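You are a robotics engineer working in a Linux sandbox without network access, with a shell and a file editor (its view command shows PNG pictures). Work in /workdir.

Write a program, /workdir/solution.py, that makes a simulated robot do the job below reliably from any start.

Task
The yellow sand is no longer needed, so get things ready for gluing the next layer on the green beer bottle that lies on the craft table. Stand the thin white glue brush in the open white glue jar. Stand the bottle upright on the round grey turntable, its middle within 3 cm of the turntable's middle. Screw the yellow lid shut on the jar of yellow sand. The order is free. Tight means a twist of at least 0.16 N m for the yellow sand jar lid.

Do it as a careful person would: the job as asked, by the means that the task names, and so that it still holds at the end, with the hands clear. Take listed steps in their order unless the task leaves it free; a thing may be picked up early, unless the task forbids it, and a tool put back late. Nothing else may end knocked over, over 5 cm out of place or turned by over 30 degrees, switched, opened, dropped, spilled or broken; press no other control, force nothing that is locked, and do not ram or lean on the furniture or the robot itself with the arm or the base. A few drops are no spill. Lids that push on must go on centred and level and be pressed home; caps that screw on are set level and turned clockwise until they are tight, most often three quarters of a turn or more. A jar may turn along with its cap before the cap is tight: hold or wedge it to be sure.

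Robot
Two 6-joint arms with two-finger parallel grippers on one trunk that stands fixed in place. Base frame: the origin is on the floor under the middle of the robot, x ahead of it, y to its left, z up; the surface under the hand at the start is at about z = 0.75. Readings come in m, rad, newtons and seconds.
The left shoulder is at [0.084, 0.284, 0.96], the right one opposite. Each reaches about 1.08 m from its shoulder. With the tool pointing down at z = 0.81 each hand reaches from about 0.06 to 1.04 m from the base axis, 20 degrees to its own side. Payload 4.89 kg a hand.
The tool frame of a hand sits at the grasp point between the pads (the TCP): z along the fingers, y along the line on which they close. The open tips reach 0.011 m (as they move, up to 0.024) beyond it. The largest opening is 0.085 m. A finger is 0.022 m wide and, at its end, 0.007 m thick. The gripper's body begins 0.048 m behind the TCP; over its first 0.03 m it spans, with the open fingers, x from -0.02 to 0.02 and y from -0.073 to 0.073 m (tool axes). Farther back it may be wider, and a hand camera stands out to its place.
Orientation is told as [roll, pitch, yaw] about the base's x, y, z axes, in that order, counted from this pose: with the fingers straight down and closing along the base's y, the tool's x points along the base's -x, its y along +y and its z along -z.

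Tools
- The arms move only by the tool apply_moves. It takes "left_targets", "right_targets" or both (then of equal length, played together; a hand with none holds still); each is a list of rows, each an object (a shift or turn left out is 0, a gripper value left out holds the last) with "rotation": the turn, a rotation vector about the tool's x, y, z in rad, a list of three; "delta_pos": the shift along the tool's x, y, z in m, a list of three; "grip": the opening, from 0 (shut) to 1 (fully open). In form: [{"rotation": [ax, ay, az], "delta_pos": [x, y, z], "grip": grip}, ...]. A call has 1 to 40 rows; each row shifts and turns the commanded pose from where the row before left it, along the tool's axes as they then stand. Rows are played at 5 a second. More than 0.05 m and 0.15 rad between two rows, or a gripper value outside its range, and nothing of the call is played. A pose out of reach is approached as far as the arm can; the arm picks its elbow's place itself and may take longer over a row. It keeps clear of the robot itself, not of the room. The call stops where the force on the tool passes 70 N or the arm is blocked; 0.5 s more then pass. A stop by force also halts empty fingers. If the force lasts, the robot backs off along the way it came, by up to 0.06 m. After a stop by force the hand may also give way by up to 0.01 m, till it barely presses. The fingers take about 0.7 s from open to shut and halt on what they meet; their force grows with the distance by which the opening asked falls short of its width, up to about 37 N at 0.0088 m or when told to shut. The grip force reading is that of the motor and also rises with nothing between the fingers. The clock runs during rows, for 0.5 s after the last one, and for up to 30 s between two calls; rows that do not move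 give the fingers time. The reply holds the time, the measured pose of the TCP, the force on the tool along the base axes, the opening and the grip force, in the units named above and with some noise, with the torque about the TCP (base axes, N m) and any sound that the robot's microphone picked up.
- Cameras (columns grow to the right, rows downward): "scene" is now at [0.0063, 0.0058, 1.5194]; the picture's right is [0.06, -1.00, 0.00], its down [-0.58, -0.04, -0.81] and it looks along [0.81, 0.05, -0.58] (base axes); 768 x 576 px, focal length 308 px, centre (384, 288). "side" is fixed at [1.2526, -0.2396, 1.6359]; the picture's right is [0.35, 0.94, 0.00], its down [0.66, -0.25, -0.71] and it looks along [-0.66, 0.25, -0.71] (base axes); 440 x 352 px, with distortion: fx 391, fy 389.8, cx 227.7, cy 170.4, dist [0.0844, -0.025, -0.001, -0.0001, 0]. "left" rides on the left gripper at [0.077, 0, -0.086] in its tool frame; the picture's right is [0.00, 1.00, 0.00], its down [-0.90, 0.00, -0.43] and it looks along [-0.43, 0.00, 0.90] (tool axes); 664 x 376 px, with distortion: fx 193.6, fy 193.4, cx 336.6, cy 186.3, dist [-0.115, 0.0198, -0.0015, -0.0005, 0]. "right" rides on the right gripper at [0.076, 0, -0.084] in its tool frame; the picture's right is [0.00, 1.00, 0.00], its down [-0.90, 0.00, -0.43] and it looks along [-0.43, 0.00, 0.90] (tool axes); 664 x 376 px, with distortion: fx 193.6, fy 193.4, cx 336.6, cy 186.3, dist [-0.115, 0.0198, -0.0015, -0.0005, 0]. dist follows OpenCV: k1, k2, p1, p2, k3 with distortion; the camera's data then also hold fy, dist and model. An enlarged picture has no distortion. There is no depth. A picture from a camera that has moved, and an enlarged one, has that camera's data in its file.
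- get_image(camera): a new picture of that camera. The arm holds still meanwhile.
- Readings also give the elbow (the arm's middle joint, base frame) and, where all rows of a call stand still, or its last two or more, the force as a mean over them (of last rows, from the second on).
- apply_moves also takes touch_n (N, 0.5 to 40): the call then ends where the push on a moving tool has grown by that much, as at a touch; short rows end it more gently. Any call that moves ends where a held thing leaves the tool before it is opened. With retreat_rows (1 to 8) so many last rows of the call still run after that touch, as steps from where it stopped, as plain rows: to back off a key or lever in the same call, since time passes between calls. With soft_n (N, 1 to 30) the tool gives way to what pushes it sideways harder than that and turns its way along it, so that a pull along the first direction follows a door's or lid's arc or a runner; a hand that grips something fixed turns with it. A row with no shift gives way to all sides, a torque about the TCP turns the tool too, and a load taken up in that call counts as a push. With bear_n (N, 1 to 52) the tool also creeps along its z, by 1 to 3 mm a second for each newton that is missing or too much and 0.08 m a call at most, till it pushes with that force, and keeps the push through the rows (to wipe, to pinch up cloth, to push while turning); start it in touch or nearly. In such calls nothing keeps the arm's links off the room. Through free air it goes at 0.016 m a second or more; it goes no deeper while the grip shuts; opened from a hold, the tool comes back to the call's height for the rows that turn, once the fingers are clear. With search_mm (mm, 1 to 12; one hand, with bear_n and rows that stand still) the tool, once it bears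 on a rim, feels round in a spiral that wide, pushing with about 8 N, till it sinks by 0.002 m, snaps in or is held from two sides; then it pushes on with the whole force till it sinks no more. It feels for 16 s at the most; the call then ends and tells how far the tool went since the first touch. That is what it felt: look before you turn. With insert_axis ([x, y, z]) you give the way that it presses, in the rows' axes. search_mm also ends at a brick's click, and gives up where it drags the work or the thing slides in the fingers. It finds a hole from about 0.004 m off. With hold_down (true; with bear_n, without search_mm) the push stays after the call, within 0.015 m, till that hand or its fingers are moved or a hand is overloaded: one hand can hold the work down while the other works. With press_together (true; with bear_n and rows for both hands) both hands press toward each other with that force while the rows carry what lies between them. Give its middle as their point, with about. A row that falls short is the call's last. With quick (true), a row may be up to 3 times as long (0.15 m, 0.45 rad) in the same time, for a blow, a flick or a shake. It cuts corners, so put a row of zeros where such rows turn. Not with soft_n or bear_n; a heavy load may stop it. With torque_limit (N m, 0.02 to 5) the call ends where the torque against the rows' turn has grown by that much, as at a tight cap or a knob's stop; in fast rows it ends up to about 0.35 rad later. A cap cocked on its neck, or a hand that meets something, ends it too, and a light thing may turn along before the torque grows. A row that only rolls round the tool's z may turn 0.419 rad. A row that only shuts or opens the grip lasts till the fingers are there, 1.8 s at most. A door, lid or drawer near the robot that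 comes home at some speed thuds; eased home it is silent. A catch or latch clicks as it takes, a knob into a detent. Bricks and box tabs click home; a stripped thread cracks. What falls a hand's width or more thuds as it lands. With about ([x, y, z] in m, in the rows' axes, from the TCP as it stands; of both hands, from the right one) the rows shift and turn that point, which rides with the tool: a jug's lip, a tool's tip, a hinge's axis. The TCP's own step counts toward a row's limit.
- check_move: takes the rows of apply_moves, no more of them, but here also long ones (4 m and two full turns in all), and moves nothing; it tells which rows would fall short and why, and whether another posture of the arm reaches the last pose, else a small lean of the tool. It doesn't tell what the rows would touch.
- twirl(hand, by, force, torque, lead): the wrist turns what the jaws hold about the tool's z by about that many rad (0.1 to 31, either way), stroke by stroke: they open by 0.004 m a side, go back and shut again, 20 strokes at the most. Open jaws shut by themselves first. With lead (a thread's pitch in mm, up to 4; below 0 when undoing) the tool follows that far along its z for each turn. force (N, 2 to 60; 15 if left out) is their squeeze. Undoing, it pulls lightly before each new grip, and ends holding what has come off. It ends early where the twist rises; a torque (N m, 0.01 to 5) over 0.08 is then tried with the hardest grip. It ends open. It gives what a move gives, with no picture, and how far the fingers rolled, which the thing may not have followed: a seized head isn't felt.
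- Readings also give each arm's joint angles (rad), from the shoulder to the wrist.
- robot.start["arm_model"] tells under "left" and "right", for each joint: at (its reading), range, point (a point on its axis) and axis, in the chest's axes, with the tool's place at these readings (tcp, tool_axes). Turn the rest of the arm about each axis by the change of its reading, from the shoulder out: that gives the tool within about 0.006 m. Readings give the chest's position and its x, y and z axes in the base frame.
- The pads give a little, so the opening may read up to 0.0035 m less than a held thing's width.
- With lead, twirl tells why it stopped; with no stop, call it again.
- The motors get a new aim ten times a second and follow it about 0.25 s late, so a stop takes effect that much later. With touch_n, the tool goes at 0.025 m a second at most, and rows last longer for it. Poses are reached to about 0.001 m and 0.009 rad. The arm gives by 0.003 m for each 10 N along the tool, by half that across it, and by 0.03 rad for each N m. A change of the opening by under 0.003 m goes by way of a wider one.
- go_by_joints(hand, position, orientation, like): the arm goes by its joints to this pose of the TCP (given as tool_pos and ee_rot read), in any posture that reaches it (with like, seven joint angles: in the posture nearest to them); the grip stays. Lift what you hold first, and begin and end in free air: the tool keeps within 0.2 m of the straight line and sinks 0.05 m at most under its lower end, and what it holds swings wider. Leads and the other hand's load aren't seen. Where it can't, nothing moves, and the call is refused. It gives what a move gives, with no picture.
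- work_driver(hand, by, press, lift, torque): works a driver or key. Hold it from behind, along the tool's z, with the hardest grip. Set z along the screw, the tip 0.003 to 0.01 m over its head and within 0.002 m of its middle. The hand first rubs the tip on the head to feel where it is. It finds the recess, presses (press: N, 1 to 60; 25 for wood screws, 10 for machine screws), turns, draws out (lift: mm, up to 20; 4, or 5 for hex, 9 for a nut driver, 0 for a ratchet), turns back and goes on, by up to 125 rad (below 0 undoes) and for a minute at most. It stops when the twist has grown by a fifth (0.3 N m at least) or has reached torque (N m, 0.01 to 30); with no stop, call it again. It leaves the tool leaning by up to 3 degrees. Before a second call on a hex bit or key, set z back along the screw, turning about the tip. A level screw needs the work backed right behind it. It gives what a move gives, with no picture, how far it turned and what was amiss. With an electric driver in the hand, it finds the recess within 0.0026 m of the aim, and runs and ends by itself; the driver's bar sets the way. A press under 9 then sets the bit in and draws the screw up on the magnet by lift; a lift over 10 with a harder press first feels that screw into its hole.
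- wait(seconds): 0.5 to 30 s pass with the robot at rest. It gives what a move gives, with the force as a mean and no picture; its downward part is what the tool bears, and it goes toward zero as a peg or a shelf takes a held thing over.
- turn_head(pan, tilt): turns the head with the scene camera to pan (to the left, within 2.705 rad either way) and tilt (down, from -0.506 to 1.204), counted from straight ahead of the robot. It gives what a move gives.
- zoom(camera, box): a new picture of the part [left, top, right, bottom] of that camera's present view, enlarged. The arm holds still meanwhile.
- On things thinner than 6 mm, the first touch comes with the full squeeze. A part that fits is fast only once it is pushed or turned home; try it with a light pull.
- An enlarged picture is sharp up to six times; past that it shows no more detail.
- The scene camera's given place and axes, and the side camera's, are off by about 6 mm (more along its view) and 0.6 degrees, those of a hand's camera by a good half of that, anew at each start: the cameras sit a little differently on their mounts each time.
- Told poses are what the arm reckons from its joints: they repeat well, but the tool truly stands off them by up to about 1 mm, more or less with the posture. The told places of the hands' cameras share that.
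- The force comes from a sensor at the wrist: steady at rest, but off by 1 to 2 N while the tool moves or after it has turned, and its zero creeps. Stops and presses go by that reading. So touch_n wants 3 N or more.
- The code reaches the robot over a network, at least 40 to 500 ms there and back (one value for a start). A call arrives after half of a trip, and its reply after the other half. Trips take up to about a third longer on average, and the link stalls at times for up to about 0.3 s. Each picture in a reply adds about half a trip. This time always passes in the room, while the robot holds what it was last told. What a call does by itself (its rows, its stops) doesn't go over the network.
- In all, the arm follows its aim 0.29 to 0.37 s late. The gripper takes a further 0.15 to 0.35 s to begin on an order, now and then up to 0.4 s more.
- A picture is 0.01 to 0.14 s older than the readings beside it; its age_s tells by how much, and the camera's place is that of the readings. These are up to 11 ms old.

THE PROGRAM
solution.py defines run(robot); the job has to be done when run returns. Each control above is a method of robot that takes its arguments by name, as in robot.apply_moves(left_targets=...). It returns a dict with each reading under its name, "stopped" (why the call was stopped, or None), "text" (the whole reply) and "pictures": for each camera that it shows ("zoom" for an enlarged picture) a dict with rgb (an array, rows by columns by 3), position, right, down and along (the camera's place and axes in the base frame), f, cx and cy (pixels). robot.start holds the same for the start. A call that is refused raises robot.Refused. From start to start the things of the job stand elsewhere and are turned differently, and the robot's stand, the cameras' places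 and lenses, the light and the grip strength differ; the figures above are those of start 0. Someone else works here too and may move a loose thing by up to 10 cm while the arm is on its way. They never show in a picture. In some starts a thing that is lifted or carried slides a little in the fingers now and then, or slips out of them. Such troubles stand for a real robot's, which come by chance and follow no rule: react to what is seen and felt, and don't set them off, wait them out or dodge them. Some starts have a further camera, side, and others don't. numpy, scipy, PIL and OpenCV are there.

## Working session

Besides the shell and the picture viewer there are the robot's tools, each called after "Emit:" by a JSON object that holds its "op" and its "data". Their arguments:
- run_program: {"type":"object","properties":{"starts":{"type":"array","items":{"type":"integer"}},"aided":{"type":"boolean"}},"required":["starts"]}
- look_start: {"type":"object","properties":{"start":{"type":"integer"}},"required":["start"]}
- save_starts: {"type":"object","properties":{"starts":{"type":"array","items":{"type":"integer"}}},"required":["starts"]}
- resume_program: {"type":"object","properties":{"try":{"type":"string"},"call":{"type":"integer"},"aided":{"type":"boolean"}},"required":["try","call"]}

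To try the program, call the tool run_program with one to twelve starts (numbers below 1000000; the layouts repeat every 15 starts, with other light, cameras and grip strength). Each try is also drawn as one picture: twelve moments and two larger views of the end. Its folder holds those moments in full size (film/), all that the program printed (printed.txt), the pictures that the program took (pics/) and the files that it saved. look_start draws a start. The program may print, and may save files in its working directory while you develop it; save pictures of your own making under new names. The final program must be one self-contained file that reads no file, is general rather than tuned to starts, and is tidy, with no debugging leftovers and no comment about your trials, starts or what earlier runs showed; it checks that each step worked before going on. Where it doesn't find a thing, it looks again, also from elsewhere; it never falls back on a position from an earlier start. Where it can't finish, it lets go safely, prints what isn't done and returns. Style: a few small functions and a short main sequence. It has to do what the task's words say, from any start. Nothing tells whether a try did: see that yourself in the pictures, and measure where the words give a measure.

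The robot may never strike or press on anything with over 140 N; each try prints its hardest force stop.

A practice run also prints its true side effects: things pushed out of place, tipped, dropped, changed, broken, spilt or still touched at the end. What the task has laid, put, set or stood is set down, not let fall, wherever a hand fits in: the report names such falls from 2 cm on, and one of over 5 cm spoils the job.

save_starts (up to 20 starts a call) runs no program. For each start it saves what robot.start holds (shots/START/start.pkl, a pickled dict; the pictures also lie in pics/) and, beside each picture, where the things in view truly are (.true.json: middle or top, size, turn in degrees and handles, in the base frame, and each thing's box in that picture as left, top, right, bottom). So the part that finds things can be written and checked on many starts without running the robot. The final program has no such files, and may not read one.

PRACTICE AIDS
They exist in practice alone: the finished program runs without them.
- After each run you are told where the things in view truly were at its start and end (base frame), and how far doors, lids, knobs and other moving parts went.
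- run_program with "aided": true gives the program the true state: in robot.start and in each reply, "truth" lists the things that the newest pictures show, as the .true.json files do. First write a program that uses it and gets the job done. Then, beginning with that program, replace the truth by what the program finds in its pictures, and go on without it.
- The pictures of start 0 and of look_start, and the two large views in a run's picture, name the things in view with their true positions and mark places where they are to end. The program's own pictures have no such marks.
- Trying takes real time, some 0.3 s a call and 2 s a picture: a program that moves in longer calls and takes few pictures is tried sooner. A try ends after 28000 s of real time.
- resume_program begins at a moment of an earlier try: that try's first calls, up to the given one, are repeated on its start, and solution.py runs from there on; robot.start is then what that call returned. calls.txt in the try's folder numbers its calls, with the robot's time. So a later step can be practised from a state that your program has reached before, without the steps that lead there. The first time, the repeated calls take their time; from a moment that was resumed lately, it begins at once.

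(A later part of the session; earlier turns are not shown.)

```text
truly, at the end (base frame, m): glue brush middle [0.693, 0.381, 0.754], turned -110.0 degrees; glue jar middle [0.578, 0.353, 0.797], turned 90.0 degrees; beer bottle middle [0.633, -0.355, 1.0], turned 142.0 degrees; banding wheel top [0.635, -0.355, 0.812], turned 90.0 degrees; yellow sand jar middle [0.938, -0.069, 0.789], turned -153.0 degrees; small spray bottle trigger middle [0.59, -0.23, 0.93], turned to -0.0 degrees (shut 0.0, open 20.0); banding wheel plate middle [0.635, -0.355, 0.805], turned to -0.0 degrees (shut 0.0, open 360.0); small spray bottle middle [0.56, -0.235, 0.862], turned -170.0 degrees; banding wheel middle [0.635, -0.355, 0.773], turned 90.0 degrees; glue stick middle [0.545, -0.485, 0.798], turned 90.0 degrees; spares drawer middle [0.591, -0.579, 0.867], slid to 0.0 (shut 0.0, open 0.095); dial middle [0.77, -0.485, 0.798], turned to 0.0 degrees (shut 0.0, open 355.0); red sand jar lid middle [0.558, -0.14, 0.826], turned 87.0 degrees; kitchen timer middle [0.77, -0.485, 0.767], turned 90.0 degrees; sticks drawer middle [0.591, -0.579, 0.785], slid to 0.0 (shut 0.0, open 0.095); red sand jar middle [0.558, -0.14, 0.789], turned 87.0 degrees
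truly, parts that move: small spray bottle trigger turns from 0 (shut) to 20 (open) degrees: -0 at the start, -0 to -0 on the way, -0 at the end; banding wheel plate turns from 0 (shut) to 360 (open) degrees: -0 at the start, -0 to -0 on the way, -0 at the end; tubes drawer slides from 0 (shut) to 95 (open) mm: 0 at the start, 0 to 0 on the way, 0 at the end; spares drawer slides from 0 (shut) to 95 (open) mm: 0 at the start, 0 to 0 on the way, 0 at the end; dial turns from 0 (shut) to 355 (open) degrees: 0 at the start, 0 to 0 on the way, 0 at the end; sticks drawer slides from 0 (shut) to 95 (open) mm: 0 at the start, 0 to 0 on the way, 0 at the end
g wheel [ 0.635 -0.355  0.773] -> [ 0.635 -0.355  0.812] yaw 90.0 tilt None tools [array([0.42, 0.66, 1.2 ]), array([ 0.577, -0.181,  1.142])]
  [5] MOVED banding wheel [ 0.635 -0.355  0.812] -> [ 0.635 -0.355  0.773] yaw 90.0 tilt 0 tools [array([0.42, 0.66, 1.2 ]), array([ 0.577, -0.181,  1.142])]
  [9] MOVED banding wheel [ 0.635 -0.355  0.773] -> [ 0.635 -0.355  0.812] yaw 90.0 tilt None tools [array([0.42, 0.66, 1.2 ]), array([ 0.419, -0.66 ,  1.2  ])]
[10] put_lid_on
probe 0.0001 [47] screw_lid
helper 0.0452
screw [([0.62, -0.1, 1.138], -150.0, 1), ([0.62, -0.1, 1.099], -49.0, 1)]
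  [130] SLIDE yellow sand jar by [ 1.1  0.3 -2.1] at [ 0.618 -0.099  1.098] tilt 1
  [130] SLIDE yellow sand jar lid by [ 3.9  0.7 -0.8] at [ 0.619 -0.099  1.135] tilt 1
{'stopped': 'the twist at the wrist rose to the torque asked for', 't': 130.2, 'fingers rolled': 4.503, 'strokes': 3}
screwed [([0.619, -0.099, 1.135], -69.0, 1), ([0.618, -0.099, 1.098], -61.0, 1)]
twist [0.251, -0.273]
twist [0.2, -0.239]
checked [([0.618, -0.099, 1.135], -75.0, 1), ([0.618, -0.099, 1.098], -64.0, 1)]
down 0.001997406101640009
[194] stand_bottle
  [228] MOVED banding wheel [ 0.635 -0.355  0.812] -> [ 0.635 -0.355  0.773] yaw 90.0 tilt 0 tools [array([0.418, 0.659, 1.202]), array([ 0.634, -0.355,  1.002])]
  [228] MOVED banding wheel [ 0.635 -0.355  0.773] -> [ 0.635 -0.355  0.812] yaw 90.0 tilt None tools [array([0.418, 0.659, 1.202]), array([ 0.634, -0.355,  1.002])]
  [228] MOVED banding wheel [ 0.635 -0.355  0.812] -> [ 0.635 -0.355  0.773] yaw 90.0 tilt 0 tools [array([0.418, 0.659, 1.202]), array([ 0.634, -0.355,  1.002])]
Traceback (most recent call last):
  File "solution.py", line 628, in run
    try: step(w); break
         ~~~~^^^
  File "solution.py", line 451, in stand_bottle
    if world.inspect(None, "turntable") < 0.012:
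       ~~~~~~~~~~~~~^^^^^^^^^^^^^^^^^^^
  File "solution.py", line 618, in inspect
    old=s.things[name]; s.things[name]=new=true_pose(name,s.robot.T[NAMES[name]]); L=SHAPES[name][-1][1]
                                           ~~~~~~~~~^^^^^^^^^^^^^^^^^^^^^^^^^^^^^
  File "solution.py", line 554, in true_pose
    if n=='turntable': return motion(np.array(t['top'])-L*UP)
                                              ~^^^^^^^
KeyError: 'top'

start 24: the program crashed; ended at 257 s after 91 calls; force stops 0; side effects: bottle is still touched; picture: runs/016_start24/film.png
truly, at the start (base frame, m): glue brush middle [0.729, 0.412, 0.754], turned 167.0 degrees; glue jar middle [0.578, 0.303, 0.797], turned 90.0 degrees; beer bottle middle [0.614, 0.14, 0.787], turned -148.0 degrees; banding wheel top [0.635, -0.405, 0.812], turned 90.0 degrees; yellow sand jar middle [0.677, -0.06, 0.789], turned -87.0 degrees; small spray bottle trigger middle [0.59, -0.28, 0.93], turned to -0.0 degrees (shut 0.0, open 20.0); pink paint tube cap middle [0.565, 0.372, 0.845], turned 37.0 degrees; paint bottle cap middle [0.55, 0.387, 0.85], turned 60.0 degrees; paint bottle cap middle [0.539, 0.406, 0.862], turned 110.0 degrees; blue sand jar lid middle [0.55, -0.095, 0.826], turned 78.0 degrees; white paint tube cap middle [0.575, 0.408, 0.846], turned 108.0 degrees; red sand jar lid middle [0.558, -0.19, 0.826], turned 87.0 degrees; purple paint tube cap middle [0.515, 0.386, 0.845], turned -67.0 degrees; pink paint tube middle [0.562, 0.376, 0.8], turned 37.0 degrees; small spray bottle middle [0.56, -0.285, 0.862], turned -170.0 degrees; white paint tube middle [0.57, 0.407, 0.801], turned 108.0 degrees
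truly, at the end (base frame, m): glue brush middle [0.729, 0.412, 0.754], turned 167.0 degrees; glue jar middle [0.578, 0.303, 0.797], turned 90.0 degrees; beer bottle middle [0.636, -0.405, 0.997], turned 136.0 degrees; banding wheel top [0.635, -0.405, 0.812], turned 90.0 degrees; yellow sand jar middle [0.676, -0.058, 0.789], turned -105.0 degrees; small spray bottle trigger middle [0.59, -0.28, 0.93], turned to -0.0 degrees (shut 0.0, open 20.0); banding wheel plate middle [0.635, -0.405, 0.805], turned to -0.0 degrees (shut 0.0, open 360.0); small spray bottle middle [0.56, -0.285, 0.862], turned -170.0 degrees; banding wheel middle [0.635, -0.405, 0.773], turned 90.0 degrees; glue stick middle [0.545, -0.535, 0.798], turned 90.0 degrees; spares drawer middle [0.591, -0.629, 0.867], slid to 0.0 (shut 0.0, open 0.095); dial middle [0.77, -0.535, 0.798], turned to 0.0 degrees (shut 0.0, open 355.0); red sand jar lid middle [0.558, -0.19, 0.826], turned 87.0 degrees; kitchen timer middle [0.77, -0.535, 0.767], turned 90.0 degrees; sticks drawer middle [0.591, -0.629, 0.785], slid to 0.0 (shut 0.0, open 0.095); red sand jar middle [0.558, -0.19, 0.789], turned 87.0 degrees
truly, parts that move: small spray bottle trigger turns from 0 (shut) to 20 (open) degrees: -0 at the start, -0 to -0 on the way, -0 at the end; banding wheel plate turns from 0 (shut) to 360 (open) degrees: -0 at the start, -0 to -0 on the way, -0 at the end; spares drawer slides from 0 (shut) to 95 (open) mm: 0 at the start, 0 to 0 on the way, 0 at the end; sticks drawer slides from 0 (shut) to 95 (open) mm: 0 at the start, 0 to 0 on the way, 0 at the end; dial turns from 0 (shut) to 355 (open) degrees: 0 at the start, 0 to 0 on the way, 0 at the end
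.0 tilt None tools [array([0.419, 0.661, 1.199]), array([ 0.543, -0.138,  1.092])]
  [5] MOVED banding wheel [ 0.635 -0.405  0.812] -> [ 0.635 -0.405  0.773] yaw 90.0 tilt 0 tools [array([0.419, 0.661, 1.199]), array([ 0.543, -0.138,  1.092])]
  [9] MOVED banding wheel [ 0.635 -0.405  0.773] -> [ 0.635 -0.405  0.812] yaw 90.0 tilt None tools [array([0.419, 0.66 , 1.199]), array([ 0.42, -0.66,  1.2 ])]
[11] put_lid_on
probe -0.0003 [49] screw_lid
helper 0.0447
screw [([0.62, 0.1, 1.138], 156.0, 0), ([0.62, 0.101, 1.099], -9.0, 0)]
  [137] SLIDE yellow sand jar lid by [3.  0.  0.4] at [0.62  0.1   1.135] tilt 2
{'stopped': 'the twist at the wrist rose to the torque asked for', 't': 136.9, 'fingers rolled': 4.52, 'strokes': 3}
screwed [([0.62, 0.1, 1.135], -126.0, 2), ([0.619, 0.1, 1.098], -25.0, 2)]
twist [0.28, -0.373]
  [153] SLIDE yellow sand jar by [ 1.3 -0.2 -2.3] at [0.618 0.1   1.098] tilt 2
twist [0.41, -0.443]
checked [([0.62, 0.1, 1.135], -132.0, 2), ([0.618, 0.1, 1.098], -27.0, 2)]
down 0.0012178275231209401
[214] stand_bottle
  [257] SLIDE beer bottle by [ 5.5 -0.8  1.9] at [ 0.636 -0.405  0.997] tilt 1
  [257] MOVED banding wheel [ 0.635 -0.405  0.812] -> [ 0.635 -0.405  0.773] yaw 90.0 tilt 0 tools [array([0.421, 0.659, 1.202]), array([ 0.636, -0.405,  1.003])]
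  [257] MOVED banding wheel [ 0.635 -0.405  0.773] -> [ 0.635 -0.405  0.812] yaw 90.0 tilt None tools [array([0.421, 0.659, 1.202]), array([ 0.636, -0.405,  1.003])]
  [257] MOVED banding wheel [ 0.635 -0.405  0.812] -> [ 0.635 -0.405  0.773] yaw 90.0 tilt 0 tools [array([0.421, 0.659, 1.202]), array([ 0.636, -0.405,  1.003])]
Traceback (most recent call last):
  File "solution.py", line 628, in run
    try: step(w); break
         ~~~~^^^
  File "solution.py", line 451, in stand_bottle
    if world.inspect(None, "turntable") < 0.012:
       ~~~~~~~~~~~~~^^^^^^^^^^^^^^^^^^^
  File "solution.py", line 618, in inspect
    old=s.things[name]; s.things[name]=new=true_pose(name,s.robot.T[NAMES[name]]); L=SHAPES[name][-1][1]
                                           ~~~~~~~~~^^^^^^^^^^^^^^^^^^^^^^^^^^^^^
  File "solution.py", line 554, in true_pose
    if n=='turntable': return motion(np.array(t['top'])-L*UP)
                                              ~^^^^^^^
KeyError: 'top'

start 26: the program crashed; ended at 247 s after 91 calls; force stops 0; side effects: bottle is still touched; picture: runs/016_start26/film.png
truly, at the start (base frame, m): glue brush middle [0.743, 0.382, 0.754], turned -110.0 degrees; glue jar middle [0.628, 0.354, 0.797], turned 90.0 degrees; beer bottle middle [0.664, 0.19, 0.787], turned -148.0 degrees; banding wheel top [0.685, -0.355, 0.812], turned 90.0 degrees; yellow sand jar middle [0.878, 0.088, 0.789], turned 167.0 degrees; small spray bottle trigger middle [0.64, -0.229, 0.93], turned to -0.0 degrees (shut 0.0, open 20.0); red sand jar lid middle [0.608, -0.14, 0.826], turned 87.0 degrees; blue sand jar lid middle [0.6, -0.045, 0.826], turned 78.0 degrees; pink paint tube cap middle [0.615, 0.423, 0.845], turned 37.0 degrees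; paint bottle cap middle [0.6, 0.437, 0.85], turned 60.0 degrees; paint bottle cap middle [0.589, 0.457, 0.862], turned 110.0 degrees; small spray bottle middle [0.61, -0.235, 0.862], turned -170.0 degrees; purple paint tube cap middle [0.565, 0.436, 0.845], turned -67.0 degrees; white paint tube cap middle [0.625, 0.459, 0.846], turned 108.0 degrees; red sand jar middle [0.608, -0.14, 0.789], turned 87.0 degrees; blue sand jar middle [0.6, -0.045, 0.789], turned 78.0 degrees
truly, at the end (base frame, m): glue brush middle [0.743, 0.382, 0.754], turned -110.0 degrees; glue jar middle [0.628, 0.354, 0.797], turned 90.0 degrees; beer bottle middle [0.684, -0.355, 0.993], turned 148.0 degrees; banding wheel top [0.685, -0.355, 0.812], turned 90.0 degrees; yellow sand jar middle [0.878, 0.09, 0.789], turned 155.0 degrees; small spray bottle trigger middle [0.64, -0.229, 0.93], turned to -0.0 degrees (shut 0.0, open 20.0); banding wheel plate middle [0.685, -0.355, 0.805], turned to -0.0 degrees (shut 0.0, open 360.0); small spray bottle middle [0.61, -0.235, 0.862], turned -170.0 degrees; banding wheel middle [0.685, -0.355, 0.773], turned 90.0 degrees; glue stick middle [0.595, -0.485, 0.798], turned 90.0 degrees; spares drawer middle [0.641, -0.579, 0.867], slid to 0.0 (shut 0.0, open 0.095); dial middle [0.82, -0.485, 0.798], turned to 0.0 degrees (shut 0.0, open 355.0); red sand jar lid middle [0.608, -0.14, 0.826], turned 87.0 degrees; kitchen timer middle [0.82, -0.485, 0.767], turned 90.0 degrees; sticks drawer middle [0.641, -0.579, 0.785], slid to 0.0 (shut 0.0, open 0.095); red sand jar middle [0.608, -0.14, 0.789], turned 87.0 degrees
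truly, parts that move: small spray bottle trigger turns from 0 (shut) to 20 (open) degrees: -0 at the start, -0 to -0 on the way, -0 at the end; banding wheel plate turns from 0 (shut) to 360 (open) degrees: -0 at the start, -0 to -0 on the way, -0 at the end; spares drawer slides from 0 (shut) to 95 (open) mm: 0 at the start, 0 to 0 on the way, 0 at the end; dial turns from 0 (shut) to 355 (open) degrees: 0 at the start, 0 to 0 on the way, 0 at the end; sticks drawer slides from 0 (shut) to 95 (open) mm: 0 at the start, 0 to 0 on the way, 0 at the end
tools [array([0.42 , 0.66 , 1.199]), array([ 0.55 , -0.108,  1.097])]
  [4] MOVED banding wheel [ 0.685 -0.355  0.812] -> [ 0.685 -0.355  0.773] yaw 90.0 tilt 0 tools [array([0.42 , 0.66 , 1.199]), array([ 0.55 , -0.108,  1.097])]
  [9] MOVED banding wheel [ 0.685 -0.355  0.773] -> [ 0.685 -0.355  0.812] yaw 90.0 tilt None tools [array([0.42, 0.66, 1.2 ]), array([ 0.42 , -0.661,  1.2  ])]
[10] put_lid_on
probe 0.0018 [48] screw_lid
helper 0.0456
screw [([0.621, 0.1, 1.138], 142.0, 0), ([0.622, 0.1, 1.098], -103.0, 0)]
  [132] SLIDE yellow sand jar by [ 0.9 -0.5 -2.5] at [0.62  0.099 1.098] tilt 0
  [132] SLIDE yellow sand jar lid by [ 2.7 -1.1 -0.4] at [0.621 0.099 1.135] tilt 0
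{'stopped': 'the twist at the wrist rose to the torque asked for', 't': 132.5, 'fingers rolled': 4.485, 'strokes': 3}
screwed [([0.621, 0.099, 1.135], -137.0, 0), ([0.62, 0.099, 1.098], -113.0, 0)]
twist [0.59, -0.467]
twist [0.908, -0.912]
checked [([0.621, 0.099, 1.135], -142.0, 1), ([0.62, 0.099, 1.098], -116.0, 1)]
down 0.001717827523120885
[205] stand_bottle
  [242] SLIDE beer bottle by [5.6 0.7 1.7] at [ 0.577 -0.199  1.185] tilt 30
  [247] MOVED banding wheel [ 0.685 -0.355  0.812] -> [ 0.685 -0.355  0.773] yaw 90.0 tilt 0 tools [array([0.419, 0.658, 1.2  ]), array([ 0.684, -0.354,  1.001])]
  [247] MOVED banding wheel [ 0.685 -0.355  0.773] -> [ 0.685 -0.355  0.812] yaw 90.0 tilt None tools [array([0.419, 0.658, 1.2  ]), array([ 0.684, -0.354,  1.001])]
  [247] MOVED banding wheel [ 0.685 -0.355  0.812] -> [ 0.685 -0.355  0.773] yaw 90.0 tilt 0 tools [array([0.419, 0.658, 1.2  ]), array([ 0.684, -0.354,  1.001])]
Traceback (most recent call last):
  File "solution.py", line 628, in run
    try: step(w); break
         ~~~~^^^
  File "solution.py", line 451, in stand_bottle
    if world.inspect(None, "turntable") < 0.012:
       ~~~~~~~~~~~~~^^^^^^^^^^^^^^^^^^^
  File "solution.py", line 618, in inspect
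    old=s.things[name]; s.things[name]=new=true_pose(name,s.robot.T[NAMES[name]]); L=SHAPES[name][-1][1]
                                           ~~~~~~~~~^^^^^^^^^^^^^^^^^^^^^^^^^^^^^
  File "solution.py", line 554, in true_pose
    if n=='turntable': return motion(np.array(t['top'])-L*UP)
                                              ~^^^^^^^
KeyError: 'top'

start 27: the program crashed; ended at 270 s after 90 calls; force stops 0; side effects: bottle is still touched; picture: runs/016_start27/film.png
truly, at the start (base frame, m): glue brush middle [0.674, 0.378, 0.754], turned 180.0 degrees; glue jar middle [0.528, 0.303, 0.797], turned 90.0 degrees; beer bottle middle [0.564, 0.14, 0.787], turned -148.0 degrees; banding wheel top [0.585, -0.405, 0.812], turned 90.0 degrees; yellow sand jar middle [0.735, -0.018, 0.789], turned 70.0 degrees; small spray bottle trigger middle [0.54, -0.28, 0.93], turned to -0.0 degrees (shut 0.0, open 20.0); red sand jar lid middle [0.508, -0.19, 0.826], turned 87.0 degrees; blue sand jar lid middle [0.5, -0.095, 0.826], turned 78.0 degrees; small spray bottle middle [0.51, -0.285, 0.862], turned -170.0 degrees; red sand jar middle [0.508, -0.19, 0.789], turned 87.0 degrees; blue sand jar middle [0.5, -0.095, 0.789], turned 78.0 degrees; funnel middle [0.627, -0.176, 0.791], turned -70.0 degrees; paint bottle cap middle [0.489, 0.406, 0.862], turned 110.0 degrees; paint bottle cap middle [0.5, 0.387, 0.85], turned 60.0 degrees; pink paint tube cap middle [0.515, 0.372, 0.845], turned 37.0 degrees; white paint tube cap middle [0.525, 0.408, 0.846], turned 108.0 degrees
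truly, at the end (base frame, m): glue brush middle [0.674, 0.378, 0.754], turned 180.0 degrees; glue jar middle [0.528, 0.303, 0.797], turned 90.0 degrees; beer bottle middle [0.585, -0.407, 0.994], turned 136.0 degrees; banding wheel top [0.585, -0.405, 0.812], turned 90.0 degrees; yellow sand jar middle [0.734, -0.022, 0.789], turned 50.0 degrees; small spray bottle trigger middle [0.54, -0.28, 0.93], turned to -0.0 degrees (shut 0.0, open 20.0); banding wheel plate middle [0.585, -0.405, 0.805], turned to -0.0 degrees (shut 0.0, open 360.0); small spray bottle middle [0.51, -0.285, 0.862], turned -170.0 degrees; banding wheel middle [0.585, -0.405, 0.773], turned 90.0 degrees; glue stick middle [0.495, -0.535, 0.798], turned 90.0 degrees; spares drawer middle [0.541, -0.629, 0.867], slid to 0.0 (shut 0.0, open 0.095); dial middle [0.72, -0.535, 0.798], turned to 0.0 degrees (shut 0.0, open 355.0); red sand jar lid middle [0.508, -0.19, 0.826], turned 87.0 degrees; kitchen timer middle [0.72, -0.535, 0.767], turned 90.0 degrees; sticks drawer middle [0.541, -0.629, 0.785], slid to 0.0 (shut 0.0, open 0.095); red sand jar middle [0.508, -0.19, 0.789], turned 87.0 degrees
truly, parts that move: small spray bottle trigger turns from 0 (shut) to 20 (open) degrees: -0 at the start, -0 to -0 on the way, -0 at the end; banding wheel plate turns from 0 (shut) to 360 (open) degrees: -0 at the start, -0 to -0 on the way, -0 at the end; spares drawer slides from 0 (shut) to 95 (open) mm: 0 at the start, 0 to 0 on the way, 0 at the end; sticks drawer slides from 0 (shut) to 95 (open) mm: 0 at the start, 0 to 0 on the way, 0 at the end; corks drawer slides from 0 (shut) to 95 (open) mm: 0 at the start, 0 to 0 on the way, 0 at the end; dial turns from 0 (shut) to 355 (open) degrees: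 0 at the start, 0 to 0 on the way, 0 at the end
tools [array([0.42, 0.66, 1.2 ]), array([ 0.539, -0.155,  1.067])]
  [10] MOVED banding wheel [ 0.585 -0.405  0.773] -> [ 0.585 -0.405  0.812] yaw 90.0 tilt None tools [array([0.42, 0.66, 1.2 ]), array([ 0.42, -0.66,  1.2 ])]
[12] put_lid_on
  [45] SLIDE yellow sand jar lid by [ 2.1 -1.4 -0.2] at [ 0.784 -0.03   0.952] tilt 13
  [56] SLIDE yellow sand jar lid by [-2.  -1.7 -0.9] at [ 0.735 -0.019  0.859] tilt 3
probe 0.0008 [66] screw_lid
helper 0.0452
screw [([0.621, 0.1, 1.138], 146.0, 0), ([0.621, 0.1, 1.098], -13.0, 0)]
  [150] SLIDE yellow sand jar by [ 2.  -0.5 -2.1] at [0.618 0.099 1.097] tilt 3
  [150] SLIDE yellow sand jar lid by [ 3.7 -1.1  0. ] at [0.62  0.099 1.134] tilt 3
{'stopped': 'the twist at the wrist rose to the torque asked for', 't': 149.7, 'fingers rolled': 4.52, 'strokes': 3}
screwed [([0.62, 0.099, 1.134], -138.0, 3), ([0.618, 0.099, 1.097], -32.0, 3)]
twist [0.3, -0.353]
twist [0.45, -0.558]
checked [([0.62, 0.099, 1.134], -145.0, 3), ([0.618, 0.099, 1.097], -34.0, 3)]
down 0.002917827523120864
[222] stand_bottle
  [269] SLIDE beer bottle by [6.7 0.7 1.9] at [ 0.585 -0.406  0.994] tilt 2
  [269] MOVED banding wheel [ 0.585 -0.405  0.812] -> [ 0.585 -0.405  0.773] yaw 90.0 tilt 0 tools [array([0.419, 0.662, 1.196]), array([ 0.586, -0.406,  1.003])]
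  [269] MOVED banding wheel [ 0.585 -0.405  0.773] -> [ 0.585 -0.405  0.812] yaw 90.0 tilt None tools [array([0.419, 0.662, 1.196]), array([ 0.586, -0.406,  1.003])]
  [269] MOVED banding wheel [ 0.585 -0.405  0.812] -> [ 0.585 -0.405  0.773] yaw 90.0 tilt 0 tools [array([0.419, 0.662, 1.196]), array([ 0.586, -0.406,  1.003])]
Traceback (most recent call last):
  File "solution.py", line 628, in run
    try: step(w); break
         ~~~~^^^
  File "solution.py", line 451, in stand_bottle
    if world.inspect(None, "turntable") < 0.012:
       ~~~~~~~~~~~~~^^^^^^^^^^^^^^^^^^^
  File "solution.py", line 618, in inspect
    old=s.things[name]; s.things[name]=new=true_pose(name,s.robot.T[NAMES[name]]); L=SHAPES[name][-1][1]
                                           ~~~~~~~~~^^^^^^^^^^^^^^^^^^^^^^^^^^^^^
  File "solution.py", line 554, in true_pose
    if n=='turntable': return motion(np.array(t['top'])-L*UP)
                                              ~^^^^^^^
KeyError: 'top'

start 28: the program crashed; ended at 242 s after 90 calls; force stops 0; side effects: bottle is still touched; picture: runs/016_start28/film.png
truly, at the start (base frame, m): glue brush middle [0.693, 0.381, 0.754], turned -110.0 degrees; glue jar middle [0.578, 0.353, 0.797], turned 90.0 degrees; beer bottle middle [0.614, 0.19, 0.787], turned -148.0 degrees; banding wheel top [0.635, -0.355, 0.812], turned 90.0 degrees; yellow sand jar middle [0.855, 0.026, 0.789], turned 146.0 degrees; small spray bottle trigger middle [0.59, -0.23, 0.93], turned to -0.0 degrees (shut 0.0, open 20.0); pink paint tube cap middle [0.565, 0.422, 0.845], turned 37.0 degrees; small spray bottle middle [0.56, -0.235, 0.862], turned -170.0 degrees; paint bottle cap middle [0.55, 0.437, 0.85], turned 60.0 degrees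; paint bottle cap middle [0.539, 0.456, 0.862], turned 110.0 degrees; white paint tube cap middle [0.575, 0.458, 0.846], turned 108.0 degrees; red sand jar lid middle [0.558, -0.14, 0.826], turned 87.0 degrees; purple paint tube cap middle [0.515, 0.436, 0.845], turned -67.0 degrees; pink paint tube middle [0.562, 0.426, 0.8], turned 37.0 degrees; blue sand jar lid middle [0.55, -0.045, 0.826], turned 78.0 degrees; white paint tube middle [0.57, 0.457, 0.801], turned 108.0 degrees
truly, at the end (base frame, m): glue brush middle [0.693, 0.381, 0.754], turned -110.0 degrees; glue jar middle [0.578, 0.353, 0.797], turned 90.0 degrees; beer bottle middle [0.636, -0.355, 1.0], turned 143.0 degrees; banding wheel top [0.635, -0.355, 0.812], turned 90.0 degrees; yellow sand jar middle [0.854, 0.023, 0.789], turned 130.0 degrees; small spray bottle trigger middle [0.59, -0.23, 0.93], turned to -0.0 degrees (shut 0.0, open 20.0); banding wheel plate middle [0.635, -0.355, 0.805], turned to -0.0 degrees (shut 0.0, open 360.0); small spray bottle middle [0.56, -0.235, 0.862], turned -170.0 degrees; banding wheel middle [0.635, -0.355, 0.773], turned 90.0 degrees; glue stick middle [0.545, -0.485, 0.798], turned 90.0 degrees; spares drawer middle [0.591, -0.579, 0.867], slid to 0.0 (shut 0.0, open 0.095); dial middle [0.77, -0.485, 0.798], turned to 0.0 degrees (shut 0.0, open 355.0); red sand jar lid middle [0.558, -0.14, 0.826], turned 87.0 degrees; kitchen timer middle [0.77, -0.485, 0.767], turned 90.0 degrees; sticks drawer middle [0.591, -0.579, 0.785], slid to 0.0 (shut 0.0, open 0.095); red sand jar middle [0.558, -0.14, 0.789], turned 87.0 degrees
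truly, parts that move: small spray bottle trigger turns from 0 (shut) to 20 (open) degrees: -0 at the start, -0 to -0 on the way, -0 at the end; banding wheel plate turns from 0 (shut) to 360 (open) degrees: -0 at the start, -0 to -0 on the way, -0 at the end; spares drawer slides from 0 (shut) to 95 (open) mm: 0 at the start, 0 to 0 on the way, 0 at the end; corks drawer slides from 0 (shut) to 95 (open) mm: 0 at the start, 0 to 0 on the way, 0 at the end; dial turns from 0 (shut) to 355 (open) degrees: 0 at the start, 0 to 0 on the way, 0 at the end; sticks drawer slides from 0 (shut) to 95 (open) mm: 0 at the start, 0 to 0 on the way, 0 at the end
355  0.773] yaw 90.0 tilt 0 tools [array([0.42, 0.66, 1.2 ]), array([ 0.525, -0.195,  1.111])]
  [5] MOVED banding wheel [ 0.635 -0.355  0.773] -> [ 0.635 -0.355  0.812] yaw 90.0 tilt None tools [array([0.42, 0.66, 1.2 ]), array([ 0.525, -0.195,  1.111])]
  [5] MOVED banding wheel [ 0.635 -0.355  0.812] -> [ 0.635 -0.355  0.773] yaw 90.0 tilt 0 tools [array([0.42, 0.66, 1.2 ]), array([ 0.525, -0.195,  1.111])]
  [10] MOVED banding wheel [ 0.635 -0.355  0.773] -> [ 0.635 -0.355  0.812] yaw 90.0 tilt None tools [array([0.42, 0.66, 1.2 ]), array([ 0.419, -0.66 ,  1.2  ])]
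[11] put_lid_on
probe -0.0007 [63] screw_lid
helper 0.0457
screw [([0.62, 0.1, 1.138], 145.0, 0), ([0.62, 0.1, 1.098], 111.0, 0)]
  [135] SLIDE yellow sand jar lid by [3.1 0.  0.4] at [0.62  0.1   1.135] tilt 2
{'stopped': 'the twist at the wrist rose to the torque asked for', 't': 134.8, 'fingers rolled': 4.538, 'strokes': 3}
screwed [([0.62, 0.1, 1.135], -138.0, 2), ([0.618, 0.1, 1.098], 94.0, 2)]
twist [0.28, -0.354]
twist [0.69, -0.718]
checked [([0.62, 0.1, 1.135], -143.0, 3), ([0.618, 0.1, 1.098], 93.0, 3)]
down 0.001317827523120929
[196] stand_bottle
  [242] MOVED banding wheel [ 0.635 -0.355  0.812] -> [ 0.635 -0.355  0.773] yaw 90.0 tilt 0 tools [array([0.42, 0.66, 1.2 ]), array([ 0.636, -0.355,  1.001])]
  [242] MOVED banding wheel [ 0.635 -0.355  0.773] -> [ 0.635 -0.355  0.812] yaw 90.0 tilt None tools [array([0.42, 0.66, 1.2 ]), array([ 0.636, -0.355,  1.001])]
  [242] MOVED banding wheel [ 0.635 -0.355  0.812] -> [ 0.635 -0.355  0.773] yaw 90.0 tilt 0 tools [array([0.42, 0.66, 1.2 ]), array([ 0.636, -0.355,  1.001])]
Traceback (most recent call last):
  File "solution.py", line 628, in run
    try: step(w); break
         ~~~~^^^
  File "solution.py", line 451, in stand_bottle
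    if world.inspect(None, "turntable") < 0.012:
       ~~~~~~~~~~~~~^^^^^^^^^^^^^^^^^^^
  File "solution.py", line 618, in inspect
    old=s.things[name]; s.things[name]=new=true_pose(name,s.robot.T[NAMES[name]]); L=SHAPES[name][-1][1]
                                           ~~~~~~~~~^^^^^^^^^^^^^^^^^^^^^^^^^^^^^
  File "solution.py", line 554, in true_pose
    if n=='turntable': return motion(np.array(t['top'])-L*UP)
                                              ~^^^^^^^
KeyError: 'top'

start 29: the program crashed; ended at 245 s after 89 calls; force stops 0; side effects: bottle is still touched; picture: runs/016_start29/film.png
truly, at the start (base frame, m): glue brush middle [0.693, 0.431, 0.754], turned -110.0 degrees; glue jar middle [0.578, 0.403, 0.797], turned 90.0 degrees; beer bottle middle [0.614, 0.24, 0.787], turned -148.0 degrees; banding wheel top [0.635, -0.305, 0.812], turned 90.0 degrees; yellow sand jar middle [0.864, 0.075, 0.789], turned 145.0 degrees; small spray bottle trigger middle [0.59, -0.18, 0.93], turned to -0.0 degrees (shut 0.0, open 20.0); red sand jar lid middle [0.558, -0.09, 0.826], turned 87.0 degrees; small spray bottle middle [0.56, -0.185, 0.862], turned -170.0 degrees; blue sand jar lid middle [0.55, 0.005, 0.826], turned 78.0 degrees; red sand jar middle [0.558, -0.09, 0.789], turned 87.0 degrees; blue sand jar middle [0.55, 0.005, 0.789], turned 78.0 degrees; funnel middle [0.677, -0.076, 0.791], turned -70.0 degrees; paint bottle cap middle [0.539, 0.506, 0.862], turned 110.0 degrees; paint bottle cap middle [0.55, 0.487, 0.85], turned 60.0 degrees; pink paint tube cap middle [0.565, 0.472, 0.845], turned 37.0 degrees; purple paint tube cap middle [0.515, 0.486, 0.845], turned -67.0 degrees
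truly, at the end (base frame, m): glue brush middle [0.693, 0.431, 0.754], turned -110.0 degrees; glue jar middle [0.578, 0.403, 0.797], turned 90.0 degrees; beer bottle middle [0.634, -0.305, 1.001], turned 148.0 degrees; banding wheel top [0.635, -0.305, 0.812], turned 90.0 degrees; yellow sand jar middle [0.864, 0.075, 0.789], turned 125.0 degrees; small spray bottle trigger middle [0.59, -0.18, 0.93], turned to -0.0 degrees (shut 0.0, open 20.0); banding wheel plate middle [0.635, -0.305, 0.805], turned to -0.0 degrees (shut 0.0, open 360.0); small spray bottle middle [0.56, -0.185, 0.862], turned -170.0 degrees; banding wheel middle [0.635, -0.305, 0.773], turned 90.0 degrees; glue stick middle [0.545, -0.435, 0.798], turned 90.0 degrees; spares drawer middle [0.591, -0.529, 0.867], slid to 0.0 (shut 0.0, open 0.095); dial middle [0.77, -0.435, 0.798], turned to 0.0 degrees (shut 0.0, open 355.0); red sand jar lid middle [0.558, -0.09, 0.826], turned 87.0 degrees; kitchen timer middle [0.77, -0.435, 0.767], turned 90.0 degrees; sticks drawer middle [0.591, -0.529, 0.785], slid to 0.0 (shut 0.0, open 0.095); red sand jar middle [0.558, -0.09, 0.789], turned 87.0 degrees
truly, parts that move: small spray bottle trigger turns from 0 (shut) to 20 (open) degrees: -0 at the start, -0 to -0 on the way, -0 at the end; banding wheel plate turns from 0 (shut) to 360 (open) degrees: -0 at the start, -0 to -0 on the way, -0 at the end; spares drawer slides from 0 (shut) to 95 (open) mm: 0 at the start, 0 to 0 on the way, 0 at the end; corks drawer slides from 0 (shut) to 95 (open) mm: 0 at the start, 0 to 0 on the way, 0 at the end; dial turns from 0 (shut) to 355 (open) degrees: 0 at the start, 0 to 0 on the way, 0 at the end; sticks drawer slides from 0 (shut) to 95 (open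) mm: 0 at the start, 0 to 0 on the way, 0 at the end
3] yaw 90.0 tilt 0 tools [array([0.42, 0.66, 1.2 ]), array([ 0.552, -0.095,  1.066])]
  [4] MOVED banding wheel [ 0.635 -0.305  0.773] -> [ 0.635 -0.305  0.812] yaw 90.0 tilt None tools [array([0.42, 0.66, 1.2 ]), array([ 0.552, -0.095,  1.066])]
  [4] MOVED banding wheel [ 0.635 -0.305  0.812] -> [ 0.635 -0.305  0.773] yaw 90.0 tilt 0 tools [array([0.42, 0.66, 1.2 ]), array([ 0.552, -0.095,  1.066])]
  [9] MOVED banding wheel [ 0.635 -0.305  0.773] -> [ 0.635 -0.305  0.812] yaw 90.0 tilt None tools [array([0.42, 0.66, 1.2 ]), array([ 0.42, -0.66,  1.2 ])]
[10] put_lid_on
probe 0.0 [63] screw_lid
helper 0.0453
screw [([0.622, 0.1, 1.138], 127.0, 0), ([0.621, 0.1, 1.098], 104.0, 0)]
  [136] SLIDE yellow sand jar lid by [ 4.2 -0.8 -1.6] at [0.62  0.099 1.134] tilt 1
{'stopped': 'the twist at the wrist rose to the torque asked for', 't': 136.1, 'fingers rolled': 4.677, 'strokes': 3}
screwed [([0.62, 0.099, 1.134], -158.0, 1), ([0.62, 0.1, 1.098], 84.0, 1)]
twist [0.3, -0.259]
twist [0.34, -0.256]
checked [([0.62, 0.099, 1.134], -164.0, 1), ([0.62, 0.099, 1.098], 83.0, 1)]
down 0.002417827523120919
[199] stand_bottle
  [245] MOVED banding wheel [ 0.635 -0.305  0.812] -> [ 0.635 -0.305  0.773] yaw 90.0 tilt 0 tools [array([0.42 , 0.66 , 1.201]), array([ 0.634, -0.305,  1.002])]
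  [245] MOVED banding wheel [ 0.635 -0.305  0.773] -> [ 0.635 -0.305  0.812] yaw 90.0 tilt None tools [array([0.42 , 0.66 , 1.201]), array([ 0.634, -0.305,  1.002])]
  [245] MOVED banding wheel [ 0.635 -0.305  0.812] -> [ 0.635 -0.305  0.773] yaw 90.0 tilt 0 tools [array([0.42 , 0.66 , 1.201]), array([ 0.634, -0.305,  1.002])]
Traceback (most recent call last):
  File "solution.py", line 628, in run
    try: step(w); break
         ~~~~^^^
  File "solution.py", line 451, in stand_bottle
    if world.inspect(None, "turntable") < 0.012:
       ~~~~~~~~~~~~~^^^^^^^^^^^^^^^^^^^
  File "solution.py", line 618, in inspect
    old=s.things[name]; s.things[name]=new=true_pose(name,s.robot.T[NAMES[name]]); L=SHAPES[name][-1][1]
                                           ~~~~~~~~~^^^^^^^^^^^^^^^^^^^^^^^^^^^^^
  File "solution.py", line 554, in true_pose
    if n=='turntable': return motion(np.array(t['top'])-L*UP)
                                              ~^^^^^^^
KeyError: 'top'
```

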